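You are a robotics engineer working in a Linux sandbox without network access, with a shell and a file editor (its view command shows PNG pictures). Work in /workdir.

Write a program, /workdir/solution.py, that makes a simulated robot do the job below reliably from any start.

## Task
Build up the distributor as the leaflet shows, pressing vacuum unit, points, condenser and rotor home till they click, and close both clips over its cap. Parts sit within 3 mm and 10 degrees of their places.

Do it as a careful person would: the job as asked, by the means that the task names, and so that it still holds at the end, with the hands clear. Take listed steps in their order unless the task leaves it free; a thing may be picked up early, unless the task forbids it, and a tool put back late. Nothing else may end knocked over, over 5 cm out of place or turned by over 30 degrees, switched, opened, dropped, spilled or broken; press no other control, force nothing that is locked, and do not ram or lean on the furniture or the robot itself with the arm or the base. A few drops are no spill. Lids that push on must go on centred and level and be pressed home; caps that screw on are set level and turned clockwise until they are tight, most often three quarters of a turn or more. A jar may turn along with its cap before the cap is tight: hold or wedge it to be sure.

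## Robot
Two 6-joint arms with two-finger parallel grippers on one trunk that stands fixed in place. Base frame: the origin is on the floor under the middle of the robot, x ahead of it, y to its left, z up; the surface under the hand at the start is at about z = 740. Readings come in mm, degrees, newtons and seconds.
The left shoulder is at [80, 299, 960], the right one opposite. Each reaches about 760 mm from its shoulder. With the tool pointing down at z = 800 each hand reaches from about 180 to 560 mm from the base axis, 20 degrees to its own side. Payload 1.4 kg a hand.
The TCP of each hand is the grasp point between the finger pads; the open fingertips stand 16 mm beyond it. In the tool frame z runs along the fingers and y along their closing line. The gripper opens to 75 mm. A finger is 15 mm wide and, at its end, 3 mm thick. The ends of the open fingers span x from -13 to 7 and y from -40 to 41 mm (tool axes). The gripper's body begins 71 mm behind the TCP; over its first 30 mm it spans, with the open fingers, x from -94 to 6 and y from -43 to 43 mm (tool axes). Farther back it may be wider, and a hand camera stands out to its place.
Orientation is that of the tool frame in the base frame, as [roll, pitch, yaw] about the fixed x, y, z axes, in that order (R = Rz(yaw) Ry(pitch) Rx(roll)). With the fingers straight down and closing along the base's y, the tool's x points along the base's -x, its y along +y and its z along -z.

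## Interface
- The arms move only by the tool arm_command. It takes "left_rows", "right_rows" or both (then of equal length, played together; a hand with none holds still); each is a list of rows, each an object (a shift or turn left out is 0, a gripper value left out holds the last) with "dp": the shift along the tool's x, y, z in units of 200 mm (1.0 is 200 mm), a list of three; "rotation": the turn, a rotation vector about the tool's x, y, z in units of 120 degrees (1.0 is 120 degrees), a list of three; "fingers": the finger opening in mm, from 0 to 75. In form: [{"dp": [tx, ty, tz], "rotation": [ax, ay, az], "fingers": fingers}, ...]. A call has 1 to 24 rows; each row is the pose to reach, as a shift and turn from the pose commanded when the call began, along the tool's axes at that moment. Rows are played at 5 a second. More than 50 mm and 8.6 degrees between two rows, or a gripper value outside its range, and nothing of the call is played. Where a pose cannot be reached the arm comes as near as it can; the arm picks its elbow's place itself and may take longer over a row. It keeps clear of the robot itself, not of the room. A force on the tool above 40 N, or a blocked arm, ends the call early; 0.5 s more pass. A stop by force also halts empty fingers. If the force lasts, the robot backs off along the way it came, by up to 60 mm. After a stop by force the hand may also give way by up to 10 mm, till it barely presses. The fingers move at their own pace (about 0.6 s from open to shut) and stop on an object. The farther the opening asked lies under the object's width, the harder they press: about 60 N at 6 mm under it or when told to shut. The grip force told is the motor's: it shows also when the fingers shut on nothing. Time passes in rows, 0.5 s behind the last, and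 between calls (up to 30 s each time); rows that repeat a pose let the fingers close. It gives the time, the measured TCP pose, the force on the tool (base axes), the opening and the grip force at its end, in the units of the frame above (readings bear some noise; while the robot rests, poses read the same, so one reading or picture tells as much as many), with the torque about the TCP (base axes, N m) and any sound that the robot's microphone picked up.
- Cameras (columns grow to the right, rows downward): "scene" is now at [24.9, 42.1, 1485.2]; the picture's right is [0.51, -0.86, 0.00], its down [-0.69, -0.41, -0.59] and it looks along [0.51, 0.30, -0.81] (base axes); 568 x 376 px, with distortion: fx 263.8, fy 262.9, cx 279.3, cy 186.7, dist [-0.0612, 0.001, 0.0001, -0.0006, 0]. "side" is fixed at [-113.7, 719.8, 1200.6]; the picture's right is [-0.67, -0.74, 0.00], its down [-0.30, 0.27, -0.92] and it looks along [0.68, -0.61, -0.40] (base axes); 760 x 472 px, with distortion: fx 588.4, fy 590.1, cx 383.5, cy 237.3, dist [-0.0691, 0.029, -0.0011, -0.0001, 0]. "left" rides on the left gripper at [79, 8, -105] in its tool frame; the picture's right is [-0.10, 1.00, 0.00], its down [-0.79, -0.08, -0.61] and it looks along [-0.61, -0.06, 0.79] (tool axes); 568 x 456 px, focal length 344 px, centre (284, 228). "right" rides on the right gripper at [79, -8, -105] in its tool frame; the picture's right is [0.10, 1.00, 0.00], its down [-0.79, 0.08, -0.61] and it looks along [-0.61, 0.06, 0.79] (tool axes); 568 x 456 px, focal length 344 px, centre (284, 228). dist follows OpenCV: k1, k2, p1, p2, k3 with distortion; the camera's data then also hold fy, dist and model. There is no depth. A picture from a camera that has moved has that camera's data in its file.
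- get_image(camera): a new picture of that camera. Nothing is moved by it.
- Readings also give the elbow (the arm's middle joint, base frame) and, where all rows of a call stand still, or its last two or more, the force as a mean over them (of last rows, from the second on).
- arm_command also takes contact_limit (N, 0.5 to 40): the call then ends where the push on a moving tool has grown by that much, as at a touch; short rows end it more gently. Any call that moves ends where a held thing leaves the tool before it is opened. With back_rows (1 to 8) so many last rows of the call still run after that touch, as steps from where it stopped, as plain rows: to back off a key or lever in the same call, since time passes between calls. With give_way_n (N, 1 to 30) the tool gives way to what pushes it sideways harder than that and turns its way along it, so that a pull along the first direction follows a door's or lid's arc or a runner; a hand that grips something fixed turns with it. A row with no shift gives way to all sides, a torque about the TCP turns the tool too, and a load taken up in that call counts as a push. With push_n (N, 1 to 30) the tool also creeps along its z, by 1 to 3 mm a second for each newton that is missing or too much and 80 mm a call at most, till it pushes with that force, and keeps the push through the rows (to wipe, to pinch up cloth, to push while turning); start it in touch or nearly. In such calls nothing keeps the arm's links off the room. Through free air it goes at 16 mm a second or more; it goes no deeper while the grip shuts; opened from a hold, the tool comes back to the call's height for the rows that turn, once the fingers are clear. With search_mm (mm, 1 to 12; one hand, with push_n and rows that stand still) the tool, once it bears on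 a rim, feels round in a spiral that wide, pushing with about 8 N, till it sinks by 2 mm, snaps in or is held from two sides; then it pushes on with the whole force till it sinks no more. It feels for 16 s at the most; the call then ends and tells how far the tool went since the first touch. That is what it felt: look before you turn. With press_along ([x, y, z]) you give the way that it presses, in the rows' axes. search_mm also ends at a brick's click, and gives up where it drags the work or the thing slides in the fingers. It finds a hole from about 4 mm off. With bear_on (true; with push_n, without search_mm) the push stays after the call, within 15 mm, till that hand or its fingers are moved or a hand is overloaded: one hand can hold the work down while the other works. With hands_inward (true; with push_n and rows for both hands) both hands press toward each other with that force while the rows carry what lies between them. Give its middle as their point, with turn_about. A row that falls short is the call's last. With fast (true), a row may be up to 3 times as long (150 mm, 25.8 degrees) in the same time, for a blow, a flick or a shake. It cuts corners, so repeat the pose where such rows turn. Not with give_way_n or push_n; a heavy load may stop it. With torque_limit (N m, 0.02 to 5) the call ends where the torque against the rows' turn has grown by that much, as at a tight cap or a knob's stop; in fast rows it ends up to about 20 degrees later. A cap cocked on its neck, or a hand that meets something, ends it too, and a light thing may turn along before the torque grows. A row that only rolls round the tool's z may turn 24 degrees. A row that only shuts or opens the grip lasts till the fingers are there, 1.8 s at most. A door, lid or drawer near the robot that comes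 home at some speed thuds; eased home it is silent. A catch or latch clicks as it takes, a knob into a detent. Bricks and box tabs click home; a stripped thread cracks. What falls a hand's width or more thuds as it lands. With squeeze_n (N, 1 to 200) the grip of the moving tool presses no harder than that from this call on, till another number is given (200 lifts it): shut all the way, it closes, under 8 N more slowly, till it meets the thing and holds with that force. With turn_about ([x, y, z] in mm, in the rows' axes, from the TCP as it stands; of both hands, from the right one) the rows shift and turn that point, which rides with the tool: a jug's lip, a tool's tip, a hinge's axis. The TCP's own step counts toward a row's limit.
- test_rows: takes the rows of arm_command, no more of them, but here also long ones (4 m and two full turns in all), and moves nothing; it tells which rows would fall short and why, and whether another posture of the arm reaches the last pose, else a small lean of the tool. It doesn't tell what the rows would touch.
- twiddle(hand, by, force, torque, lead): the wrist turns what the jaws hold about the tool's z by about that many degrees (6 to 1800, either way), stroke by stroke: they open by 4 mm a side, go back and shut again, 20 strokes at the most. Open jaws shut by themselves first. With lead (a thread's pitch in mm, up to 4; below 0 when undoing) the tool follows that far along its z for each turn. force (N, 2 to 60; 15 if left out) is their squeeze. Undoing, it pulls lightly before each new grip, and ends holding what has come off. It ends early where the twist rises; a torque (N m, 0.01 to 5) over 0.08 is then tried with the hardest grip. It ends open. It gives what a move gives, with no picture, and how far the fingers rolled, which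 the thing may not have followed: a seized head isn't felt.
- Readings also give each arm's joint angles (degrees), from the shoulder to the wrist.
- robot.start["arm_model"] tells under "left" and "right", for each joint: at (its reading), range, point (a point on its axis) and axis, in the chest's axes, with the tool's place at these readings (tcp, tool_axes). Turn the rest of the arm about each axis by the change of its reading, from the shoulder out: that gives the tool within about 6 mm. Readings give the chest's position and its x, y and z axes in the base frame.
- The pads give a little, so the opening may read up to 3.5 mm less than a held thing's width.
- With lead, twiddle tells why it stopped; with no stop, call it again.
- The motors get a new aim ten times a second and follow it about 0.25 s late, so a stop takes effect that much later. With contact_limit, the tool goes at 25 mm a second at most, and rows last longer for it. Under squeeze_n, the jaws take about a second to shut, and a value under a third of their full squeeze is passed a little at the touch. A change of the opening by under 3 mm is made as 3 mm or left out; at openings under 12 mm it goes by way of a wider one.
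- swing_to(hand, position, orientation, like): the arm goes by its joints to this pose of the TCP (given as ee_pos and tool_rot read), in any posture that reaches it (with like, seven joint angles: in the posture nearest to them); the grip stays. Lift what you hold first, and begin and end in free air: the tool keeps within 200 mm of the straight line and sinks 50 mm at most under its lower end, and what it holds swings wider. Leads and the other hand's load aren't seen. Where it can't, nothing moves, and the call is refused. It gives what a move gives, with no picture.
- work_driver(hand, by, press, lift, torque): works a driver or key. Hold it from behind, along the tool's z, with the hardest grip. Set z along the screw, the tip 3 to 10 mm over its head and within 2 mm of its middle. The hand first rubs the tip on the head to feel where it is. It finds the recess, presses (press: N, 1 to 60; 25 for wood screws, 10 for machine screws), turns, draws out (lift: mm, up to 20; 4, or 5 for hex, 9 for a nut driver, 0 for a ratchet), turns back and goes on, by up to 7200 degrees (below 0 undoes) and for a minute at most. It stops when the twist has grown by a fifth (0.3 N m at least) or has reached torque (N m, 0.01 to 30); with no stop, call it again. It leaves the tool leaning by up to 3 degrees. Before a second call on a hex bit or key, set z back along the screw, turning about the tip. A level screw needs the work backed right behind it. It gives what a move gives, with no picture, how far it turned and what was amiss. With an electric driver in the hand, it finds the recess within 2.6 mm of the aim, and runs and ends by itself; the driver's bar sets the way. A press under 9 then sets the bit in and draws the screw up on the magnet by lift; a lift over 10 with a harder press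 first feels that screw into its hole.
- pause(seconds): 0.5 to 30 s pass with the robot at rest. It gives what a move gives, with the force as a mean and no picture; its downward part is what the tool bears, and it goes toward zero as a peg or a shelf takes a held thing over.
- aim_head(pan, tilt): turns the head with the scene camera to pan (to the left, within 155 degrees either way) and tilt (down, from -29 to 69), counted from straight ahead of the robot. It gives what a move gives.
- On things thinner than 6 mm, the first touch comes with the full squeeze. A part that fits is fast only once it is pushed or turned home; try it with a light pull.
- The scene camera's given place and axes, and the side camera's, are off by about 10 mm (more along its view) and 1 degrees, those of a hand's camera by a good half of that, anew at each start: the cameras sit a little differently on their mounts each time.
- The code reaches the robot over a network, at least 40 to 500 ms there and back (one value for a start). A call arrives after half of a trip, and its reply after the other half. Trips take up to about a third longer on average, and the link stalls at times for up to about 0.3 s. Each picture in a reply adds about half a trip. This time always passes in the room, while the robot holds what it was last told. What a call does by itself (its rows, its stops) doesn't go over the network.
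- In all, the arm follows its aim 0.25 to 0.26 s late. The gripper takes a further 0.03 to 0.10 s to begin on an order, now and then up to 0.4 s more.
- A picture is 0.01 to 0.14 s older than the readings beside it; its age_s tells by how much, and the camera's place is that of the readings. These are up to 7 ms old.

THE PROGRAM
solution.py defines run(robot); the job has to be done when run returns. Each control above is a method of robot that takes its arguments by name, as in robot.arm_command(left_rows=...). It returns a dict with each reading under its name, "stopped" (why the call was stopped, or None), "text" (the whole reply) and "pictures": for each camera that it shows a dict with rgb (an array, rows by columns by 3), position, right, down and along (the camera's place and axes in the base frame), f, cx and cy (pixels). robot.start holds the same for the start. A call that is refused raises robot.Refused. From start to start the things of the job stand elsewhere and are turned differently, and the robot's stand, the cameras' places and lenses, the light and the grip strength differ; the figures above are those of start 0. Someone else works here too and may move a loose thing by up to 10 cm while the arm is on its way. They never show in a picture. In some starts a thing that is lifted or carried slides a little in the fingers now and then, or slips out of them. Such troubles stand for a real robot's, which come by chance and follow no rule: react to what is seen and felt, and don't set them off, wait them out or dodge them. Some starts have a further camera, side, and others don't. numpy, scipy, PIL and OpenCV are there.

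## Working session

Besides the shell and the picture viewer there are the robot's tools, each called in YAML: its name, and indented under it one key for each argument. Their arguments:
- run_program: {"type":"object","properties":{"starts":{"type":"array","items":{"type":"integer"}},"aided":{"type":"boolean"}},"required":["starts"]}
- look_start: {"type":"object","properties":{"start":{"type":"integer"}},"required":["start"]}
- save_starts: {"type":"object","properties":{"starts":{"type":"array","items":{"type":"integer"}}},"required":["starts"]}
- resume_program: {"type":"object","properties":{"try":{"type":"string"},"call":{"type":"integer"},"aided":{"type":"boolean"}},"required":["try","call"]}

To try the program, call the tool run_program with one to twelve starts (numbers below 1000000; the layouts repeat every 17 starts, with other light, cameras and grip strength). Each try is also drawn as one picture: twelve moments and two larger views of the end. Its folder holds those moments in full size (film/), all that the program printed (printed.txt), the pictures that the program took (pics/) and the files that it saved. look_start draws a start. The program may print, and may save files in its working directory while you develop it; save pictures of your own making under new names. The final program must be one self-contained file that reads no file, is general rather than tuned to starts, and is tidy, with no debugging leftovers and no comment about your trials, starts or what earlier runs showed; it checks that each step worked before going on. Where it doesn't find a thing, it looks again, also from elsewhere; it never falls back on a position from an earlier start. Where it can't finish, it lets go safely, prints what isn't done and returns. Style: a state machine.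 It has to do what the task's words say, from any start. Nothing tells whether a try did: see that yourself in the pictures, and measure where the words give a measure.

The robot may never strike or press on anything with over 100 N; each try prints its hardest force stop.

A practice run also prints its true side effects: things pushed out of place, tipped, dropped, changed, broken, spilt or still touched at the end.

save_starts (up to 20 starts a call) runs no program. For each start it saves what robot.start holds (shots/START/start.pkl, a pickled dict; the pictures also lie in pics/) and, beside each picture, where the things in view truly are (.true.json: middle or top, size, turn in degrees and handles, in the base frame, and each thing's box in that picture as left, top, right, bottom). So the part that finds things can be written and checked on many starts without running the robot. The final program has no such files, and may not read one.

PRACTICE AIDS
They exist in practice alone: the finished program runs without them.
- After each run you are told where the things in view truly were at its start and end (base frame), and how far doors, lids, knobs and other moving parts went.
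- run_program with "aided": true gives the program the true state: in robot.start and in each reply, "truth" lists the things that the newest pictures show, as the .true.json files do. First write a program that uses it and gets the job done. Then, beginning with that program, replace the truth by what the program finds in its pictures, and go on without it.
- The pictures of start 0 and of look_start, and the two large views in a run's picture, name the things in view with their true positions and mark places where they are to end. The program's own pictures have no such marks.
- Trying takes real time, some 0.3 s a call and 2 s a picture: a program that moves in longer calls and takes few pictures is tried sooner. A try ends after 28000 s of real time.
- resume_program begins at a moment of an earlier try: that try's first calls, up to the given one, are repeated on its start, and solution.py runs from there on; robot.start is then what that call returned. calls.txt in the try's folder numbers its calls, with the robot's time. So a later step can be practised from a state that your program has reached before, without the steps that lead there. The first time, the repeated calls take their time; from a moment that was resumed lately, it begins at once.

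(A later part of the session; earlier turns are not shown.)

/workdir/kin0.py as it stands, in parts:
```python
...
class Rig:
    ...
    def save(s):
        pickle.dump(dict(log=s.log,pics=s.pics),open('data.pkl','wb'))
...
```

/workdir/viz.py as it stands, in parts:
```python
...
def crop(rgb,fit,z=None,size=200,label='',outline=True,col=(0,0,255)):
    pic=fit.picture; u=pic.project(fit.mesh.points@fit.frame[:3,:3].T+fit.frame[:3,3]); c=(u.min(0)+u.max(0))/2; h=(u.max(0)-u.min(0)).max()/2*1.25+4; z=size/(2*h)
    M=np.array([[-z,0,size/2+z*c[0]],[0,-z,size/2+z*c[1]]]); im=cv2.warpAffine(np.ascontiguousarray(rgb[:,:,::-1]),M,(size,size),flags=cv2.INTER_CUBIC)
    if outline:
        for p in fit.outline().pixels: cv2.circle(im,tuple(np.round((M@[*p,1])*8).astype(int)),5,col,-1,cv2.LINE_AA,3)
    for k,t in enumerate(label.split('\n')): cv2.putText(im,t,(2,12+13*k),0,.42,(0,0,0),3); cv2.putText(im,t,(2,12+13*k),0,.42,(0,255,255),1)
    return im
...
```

```bash
cd /workdir && ls runs/061_start221/pics | grep png | tail -24 | tr '\n' ' '; echo; python3 - <<'E'
from PIL import Image, ImageDraw
import os
for run in ['061_start212','061_start221']:
    d=f'runs/{run}/pics'
    fs=sorted([f for f in os.listdir(d) if f.endswith('.png')], key=lambda f:int(f.split('_')[0]))[-20:]
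    W,H=380,305
    im=Image.new('RGB',(W*5,H*4))
    for i,f in enumerate(fs):
        p=Image.open(os.path.join(d,f)).convert('RGB').resize((W,H))
        ImageDraw.Draw(p).text((4,4),f,fill=(255,255,0))
        im.paste(p,((i%5)*W,(i//5)*H))
    im.save(f'/workdir/chk_{run}.png')
E
sed -n 90,175p runs/061_start213/calls.txt | tr '\n' ';'
```

```text
438_left.png 447_left.png 450_left.png 452_left.png 457_left.png 464_left.png 467_left.png 469_left.png 478_left.png 481_left.png 483_left.png 488_left.png 500_left.png 503_left.png 505_left.png 514_left.png 518_left.png 520_left.png 528_left.png 531_left.png 536_left.png 540_left.png 560_right.png 578_left.png 
90 267.4 s get_image;91 270.0 s arm_command;92 271.7 s arm_command;93 273.5 s arm_command;94 274.9 s arm_command;95 276.5 s arm_command;96 279.5 s arm_command;97 284.7 s arm_command;98 285.0 s get_image;99 287.8 s arm_command;100 293.0 s arm_command;101 295.5 s arm_command;102 296.6 s swing_to;103 298.9 s arm_command;104 299.2 s get_image;105 302.6 s arm_command;106 302.9 s get_image;107 305.9 s arm_command;108 307.9 s arm_command;109 310.1 s arm_command;110 311.7 s arm_command;111 315.3 s arm_command;112 320.4 s arm_command;113 320.6 s get_image;114 323.1 s arm_command;115 328.3 s arm_command;116 330.6 s arm_command;117 331.6 s swing_to;118 334.0 s arm_command;119 334.3 s get_image;120 337.4 s arm_command;121 337.8 s get_image;122 340.1 s arm_command;123 341.7 s arm_command;124 343.3 s arm_command;125 346.5 s arm_command;126 351.7 s arm_command;127 352.0 s get_image;128 354.6 s arm_command;129 359.8 s arm_command;130 362.2 s arm_command;131 363.2 s swing_to;132 365.5 s arm_command;133 365.8 s get_image;134 368.9 s arm_command;135 369.2 s get_image;136 371.1 s arm_command;137 372.7 s arm_command;138 374.1 s arm_command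;139 377.5 s arm_command;140 382.7 s arm_command;141 383.0 s get_image;142 385.1 s arm_command;143 390.3 s arm_command;144 392.6 s arm_command;145 394.2 s arm_command;146 397.8 s arm_command;147 400.9 s arm_command;148 402.4 s arm_command;149 404.9 s arm_command;150 406.5 s arm_command;151 408.9 s arm_command;152 410.6 s arm_command;153 413.4 s arm_command;154 414.4 s swing_to;155 420.0 s arm_command;156 421.9 s arm_command;157 422.2 s get_image;158 425.3 s arm_command;159 427.4 s arm_command;160 429.6 s arm_command;161 432.8 s arm_command;162 437.4 s arm_command;163 437.7 s get_image;164 442.6 s arm_command;165 442.8 s get_image;166 447.2 s arm_command;167 447.6 s get_image;168 449.8 s arm_command;169 451.3 s arm_command;170 453.1 s arm_command;171 455.6 s arm_command;172 457.4 s arm_command;173 457.7 s get_image;174 463.8 s arm_command;175 466.4 s arm_command;
```

View /workdir/chk_061_start212.png

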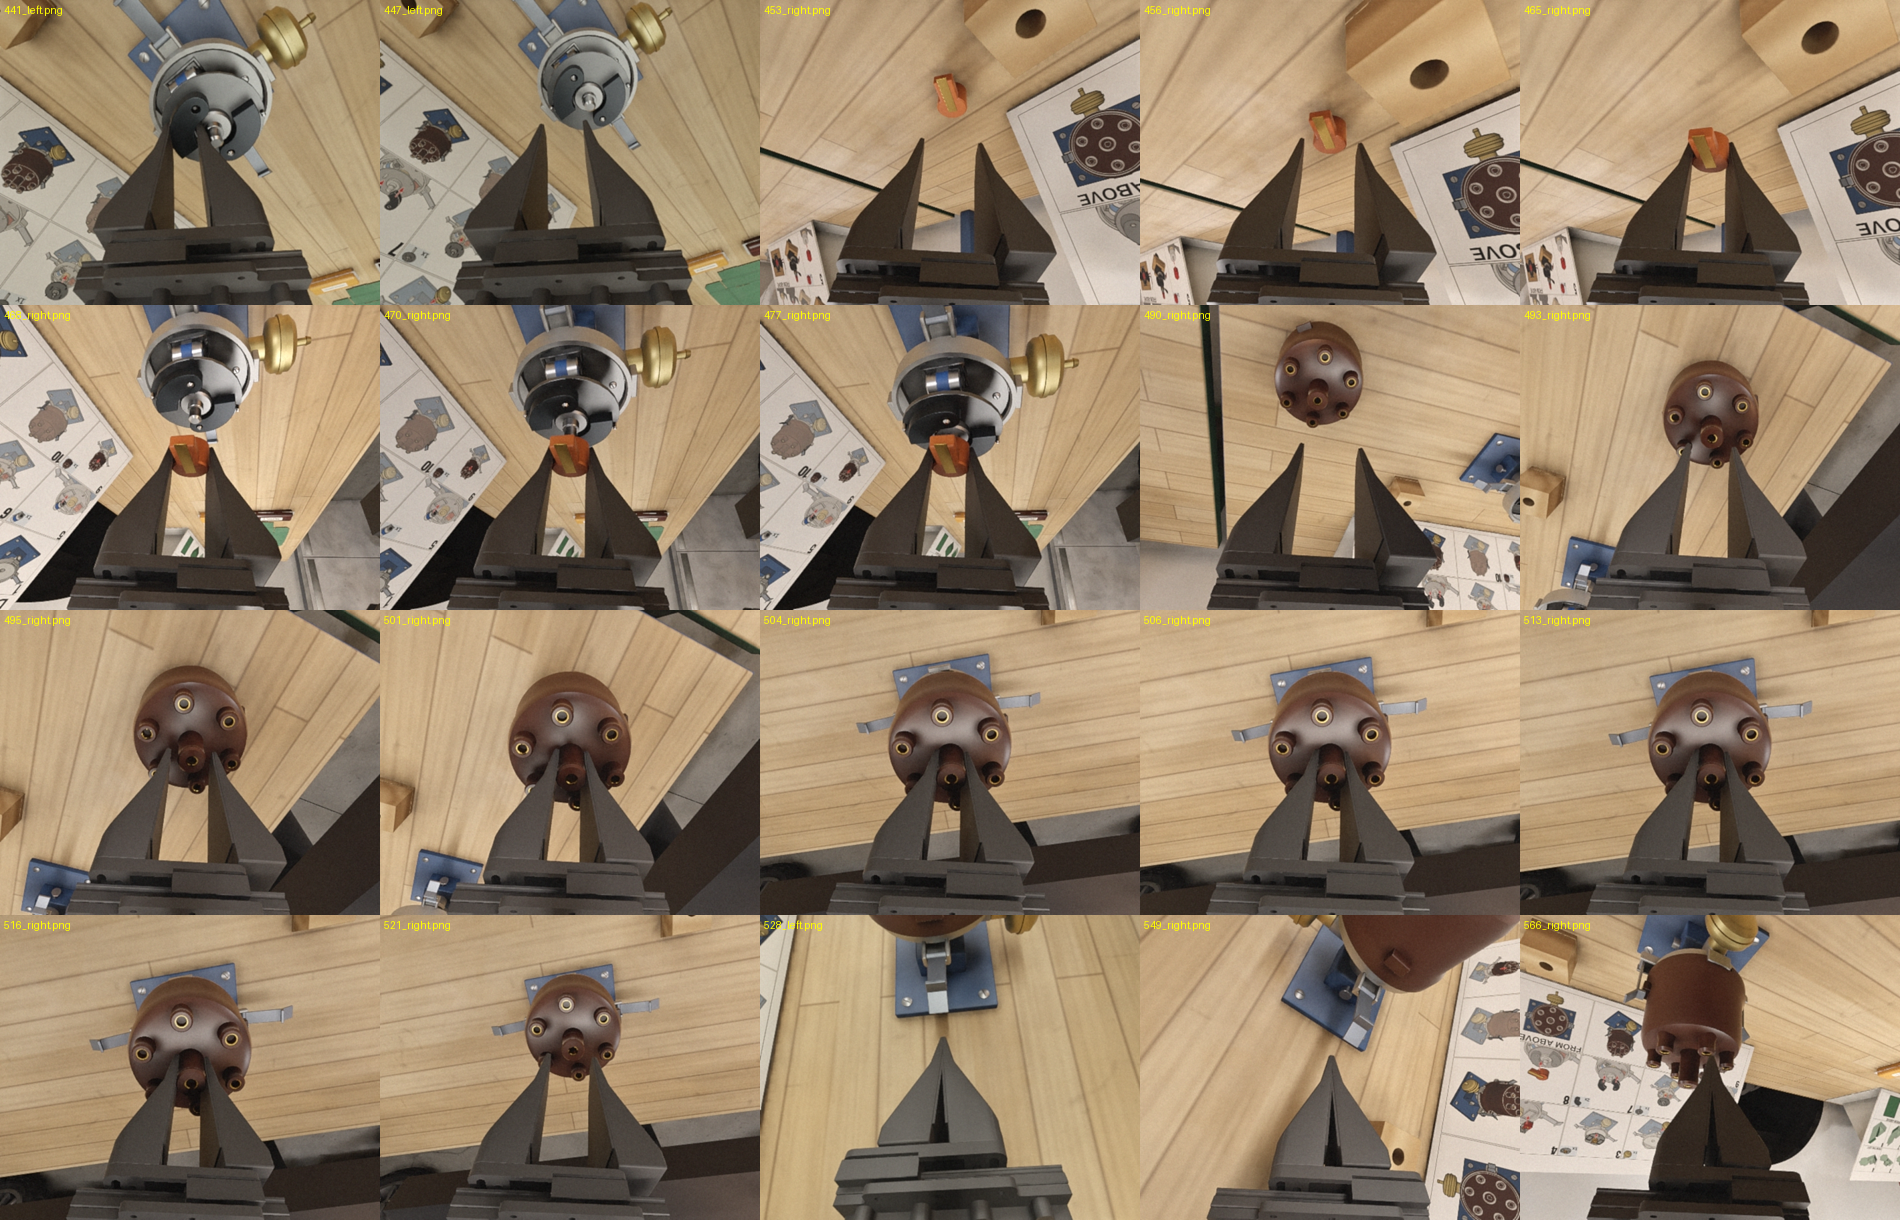

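View /workdir/chk_061_start221.png

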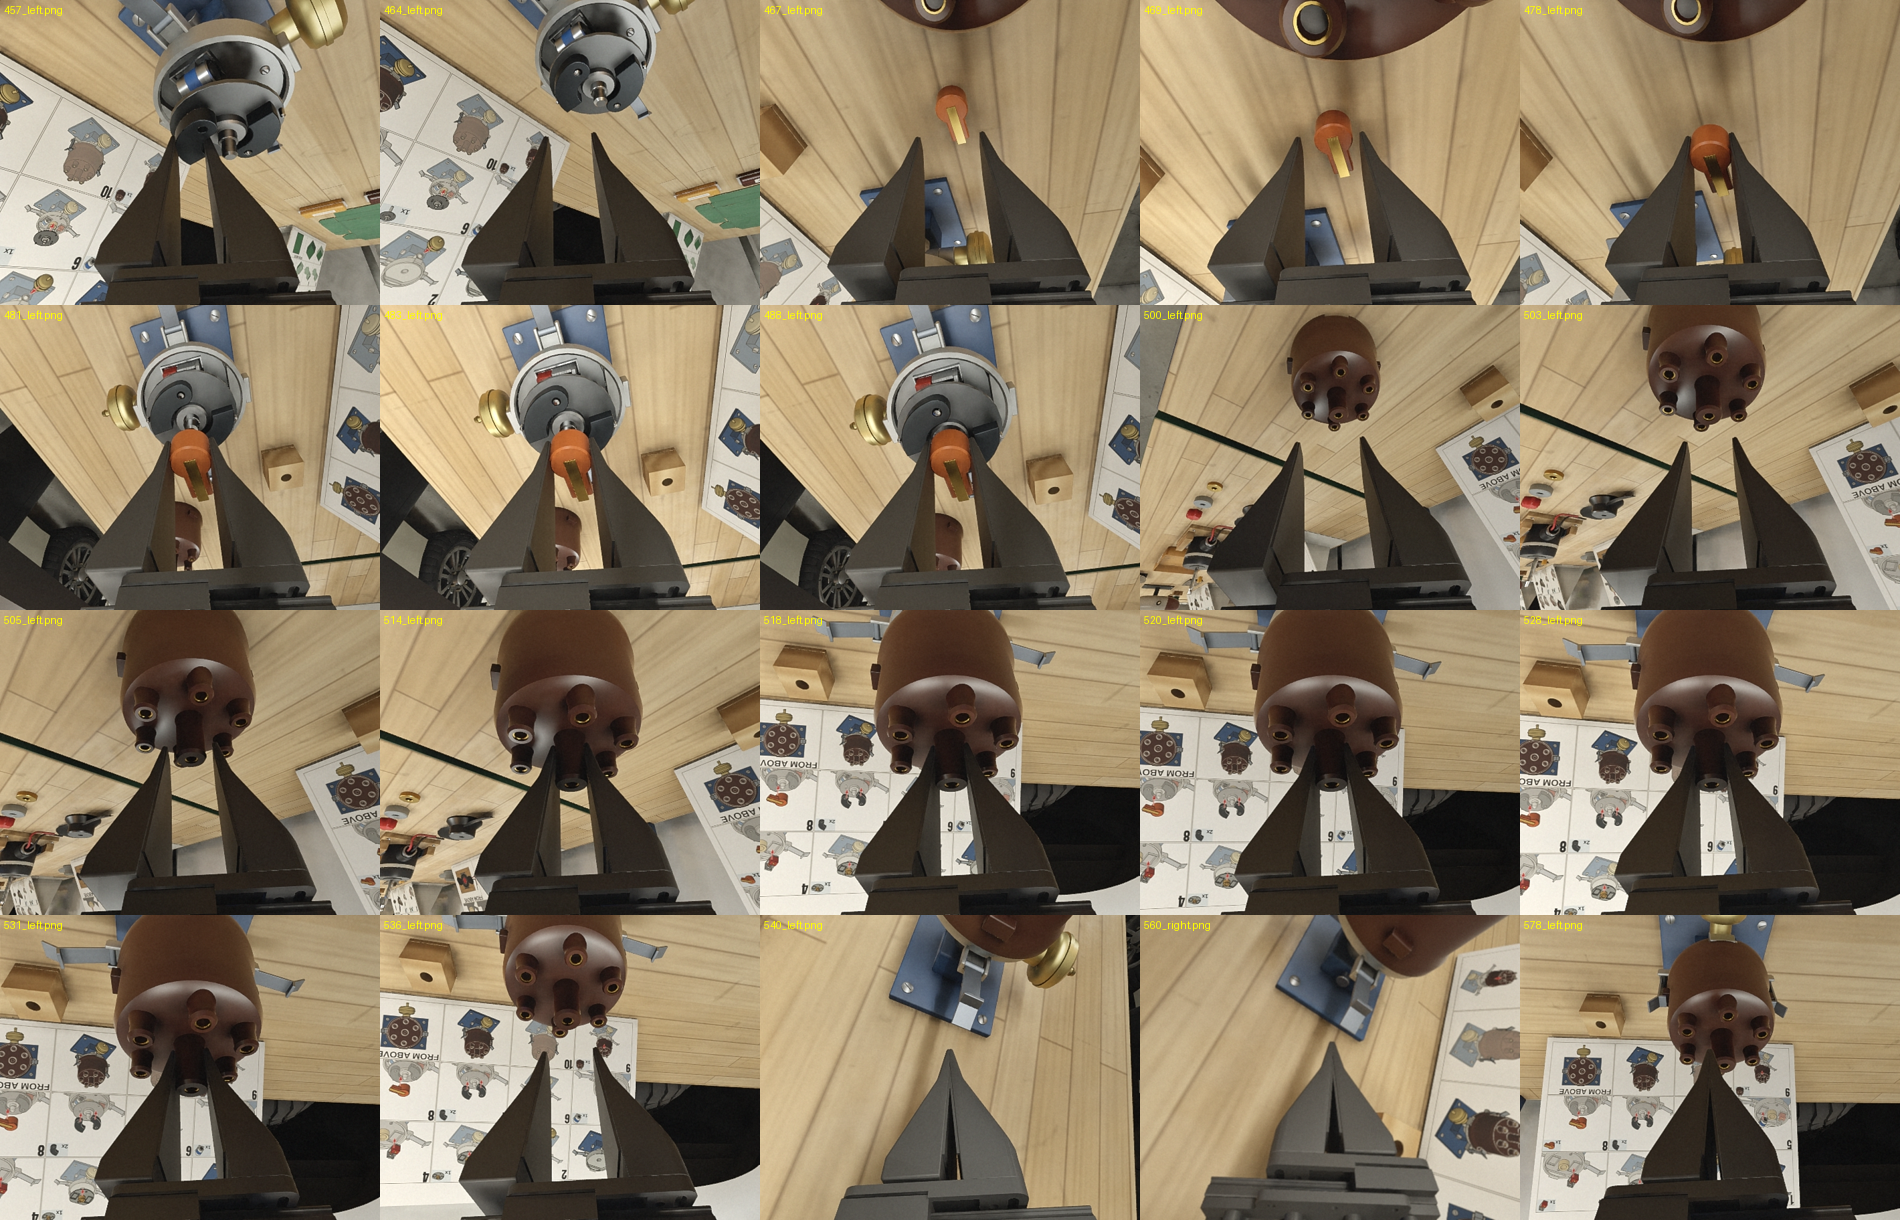

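```bash
cd /workdir && python3 - <<'E'
from PIL import Image, ImageDraw
import os
a=Image.open('runs/061_start221/pics/464_left.png').convert('RGB').crop((210,0,440,200)).resize((920,800),Image.LANCZOS)
b=Image.open('runs/061_start212/film/10_979s.png').convert('RGB')
print(b.size)
im=Image.new('RGB',(920,800)); im.paste(a,(0,0)); im.save('chk_a.png')
d='runs/061_start213/pics'
fs=sorted([f for f in os.listdir(d) if f.endswith('.png') and 40<=int(f.split('_')[0])<=215], key=lambda f:int(f.split('_')[0]))
print(len(fs),fs)
fs=fs[:40]
W,H=284,228
im=Image.new('RGB',(W*7,H*6))
for i,f in enumerate(fs):
    p=Image.open(os.path.join(d,f)).convert('RGB').resize((W,H))
    ImageDraw.Draw(p).text((4,4),f,fill=(255,0,0))
    im.paste(p,((i%7)*W,(i//7)*H))
im.save('chk_b.png')
E
grep -n "def \|^class " solution.py | sed -n 95,220p
```

```text
(640, 400)
32 ['041_left.png', '045_left.png', '047_left.png', '055_left.png', '057_left.png', '060_left.png', '066_left.png', '080_left.png', '082_left.png', '089_left.png', '096_left.png', '098_left.png', '104_left.png', '111_left.png', '114_left.png', '123_left.png', '129_left.png', '132_left.png', '140_left.png', '146_left.png', '149_left.png', '155_left.png', '162_left.png', '164_left.png', '171_left.png', '188_left.png', '195_left.png', '197_left.png', '199_left.png', '206_left.png', '209_left.png', '211_left.png']
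774:def joint_room(joints):
779:def nominal_mount(side):
785:class Link:
788:    def __init__(self, robot):
791:    def call(self, control, **arguments):
798:    def listen(self, reply):
803:    def picture(self, camera):
807:class Arm:
810:    def __init__(self, link, name):
819:    def reading(self, key):
823:    def joints(self):
833:    def opening(self):
837:    def tool(self):
840:    def true_frames(self, joints):
846:    def tool_at(self, joints):
849:    def camera_slopes(self, joints):
857:    def joints_for(self, tool):
866:    def reach(self, tool):
872:    def strain(self, force, point, joints=None):
877:    def burden(self):
883:    def play(self, aims, fingers=None, **options):
906:    def take_up_slack(self, aims):
915:    def swing(self, joints):
925:    def set_fingers(self, opening, **options):
928:    def line(self, goal, pace):
935:    def follow(self, path, load=0, free=True):
956:    def bear(self, stages, point):
965:    def go(self, corners):
982:    def glide(self, goal, pace=1.5, free=True):
988:    def miss(self, goal):
991:    def settle(self, goal, tolerance):
1015:def doubt_about(frame, point, spread):
1021:def off_bench(kind, frame):
1025:def resting_doubt(kind, frame, place, turn):
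1033:def best_of(fits):
1037:class Thing:
1040:    def __init__(self, kind, frame, doubt=None):
1044:    def anchor(self, doubt):
1048:    def middle(self):
1052:    def aloft(self):
1056:def near_place(kind, place, spread):
1060:class View:
1063:    def __init__(self, arm, picture):
1072:    def camera(self):
1075:    def shows(self, points):
1083:class World:
1084:    def __init__(self, arms):
1089:    def find(self, kind):
1092:    def columns(self, item):
1097:    def adjust(self, rounds=1):
1127:    def equations(self, view):
1140:    def record(self, view, thing, fit):
1155:    def slopes_to(self, arm, joints, thing):
1164:    def doubt(self, view, thing):
1170:    def screens(self, view, kind, frame, leave_out=None):
1185:    def fit(self, view, thing):
1195:    def measure(self, view, thing):
1200:    def track(self, view, thing):
1207:    def hides(self, view, thing):
1212:    def track_seated(self, view, old, place):
1223:    def track_load(self, view, *guesses):
1248:    def find_again(self, view, old):
1266:    def orient(self, view, cap):
1283:    def measure_mount(self, view):
1293:    def cover(self, view):
1303:    def place_leaflet(self, views):
1323:    def peaks(points, hints, kind):
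1330:    def spots(self, view, kind, region):
1336:    def perched(self, view, kind):
1338:        def doubted(pixels):
1341:        def sound(fit):
1358:    def identify(self, view, kind, spot, rests, level=0):
1378:    def add(self, view, kind, fit):
1403:def box_gap(points, low, high):
1408:def hand_gaps(points, opening):
1418:def hand_corners(opening):
1422:def bench_gap(tool, opening):
1428:def stand_gap(arm, joints, opening):
1439:def things_gap(things, tool, opening, enough=30):
1448:def points_gap(things, points, enough):
1458:def arm_gap(things, arm, joints, opening, floor=0):
1471:def raised(arm, tool, height):
1481:def withdrawn(tool, height):
1486:def descent(tool):
1490:def route(things, arm, goal, floor=0, care=1.0):
1495:    def clear(a, b):
1519:def viewpoints(things, arm, point, distance, floor=0):
1534:class Grasp:
1537:    def __init__(self, tool, middle, width, play, cost=0.0, firm=True):
1541:    def skewed(self, kind, frame):
1557:def grasps(kind, middle, width, turns, tilts, depths, play=6, cost=0.0, firm=True, axes=LEVEL):
1596:class Seat:
1602:    def __init__(self, kind, base, frames, mouth, inside, let_go=0.0, way=-UP, clicks=False, turned_in=False,
1608:    def holds(self, part, place):
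1614:def turns_at(place, turns):
1632:class Move:
1637:    def __init__(self, cost, part, arm, grasp, goal, final=False, shoved=False):
1642:def cheapest(costs, count):
1646:class Planner:
1649:    def __init__(self, arms, others, part, seat, base, shunned, least_room):
1657:    def awkwardness(arm, tool, opening, rise):
1668:    def reachable(self, frame, choices, low=0.8):
1680:    def room(self, tools, opening, things=None):
1688:    def screened(self, arm, frame, grasp):
1693:    def distrust(self, arm, grasp):
1697:    def level_choices(self, up):
1702:    def picks(self, frame=None, rough=True):
1704:        def roomy(choices):
1721:    def blindness(self, arm, tool, goal):
1729:    def seatings(self, choices, enough=12, least_room=0.3):
1752:    def ways_down(self, now):
1763:    def prospects(self, rest):
1775:    def relay(self, picks, spots):
1793:    def strokes(self, course, length):
1811:    def shove(self):
1831:    def seat_is_open(self):
1837:    def plan(self, spots):
1857:def clip_frame(housing, side, angle):
1861:class Crew:
1864:    def __init__(self, robot):
1871:    def housing(self):
1875:    def parking(arm):
1878:    def park(self):
1884:    def travel(self, arm, goal, opening=None):
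1903:    def rise(arm, height):
1908:    def look(self, arm):
```

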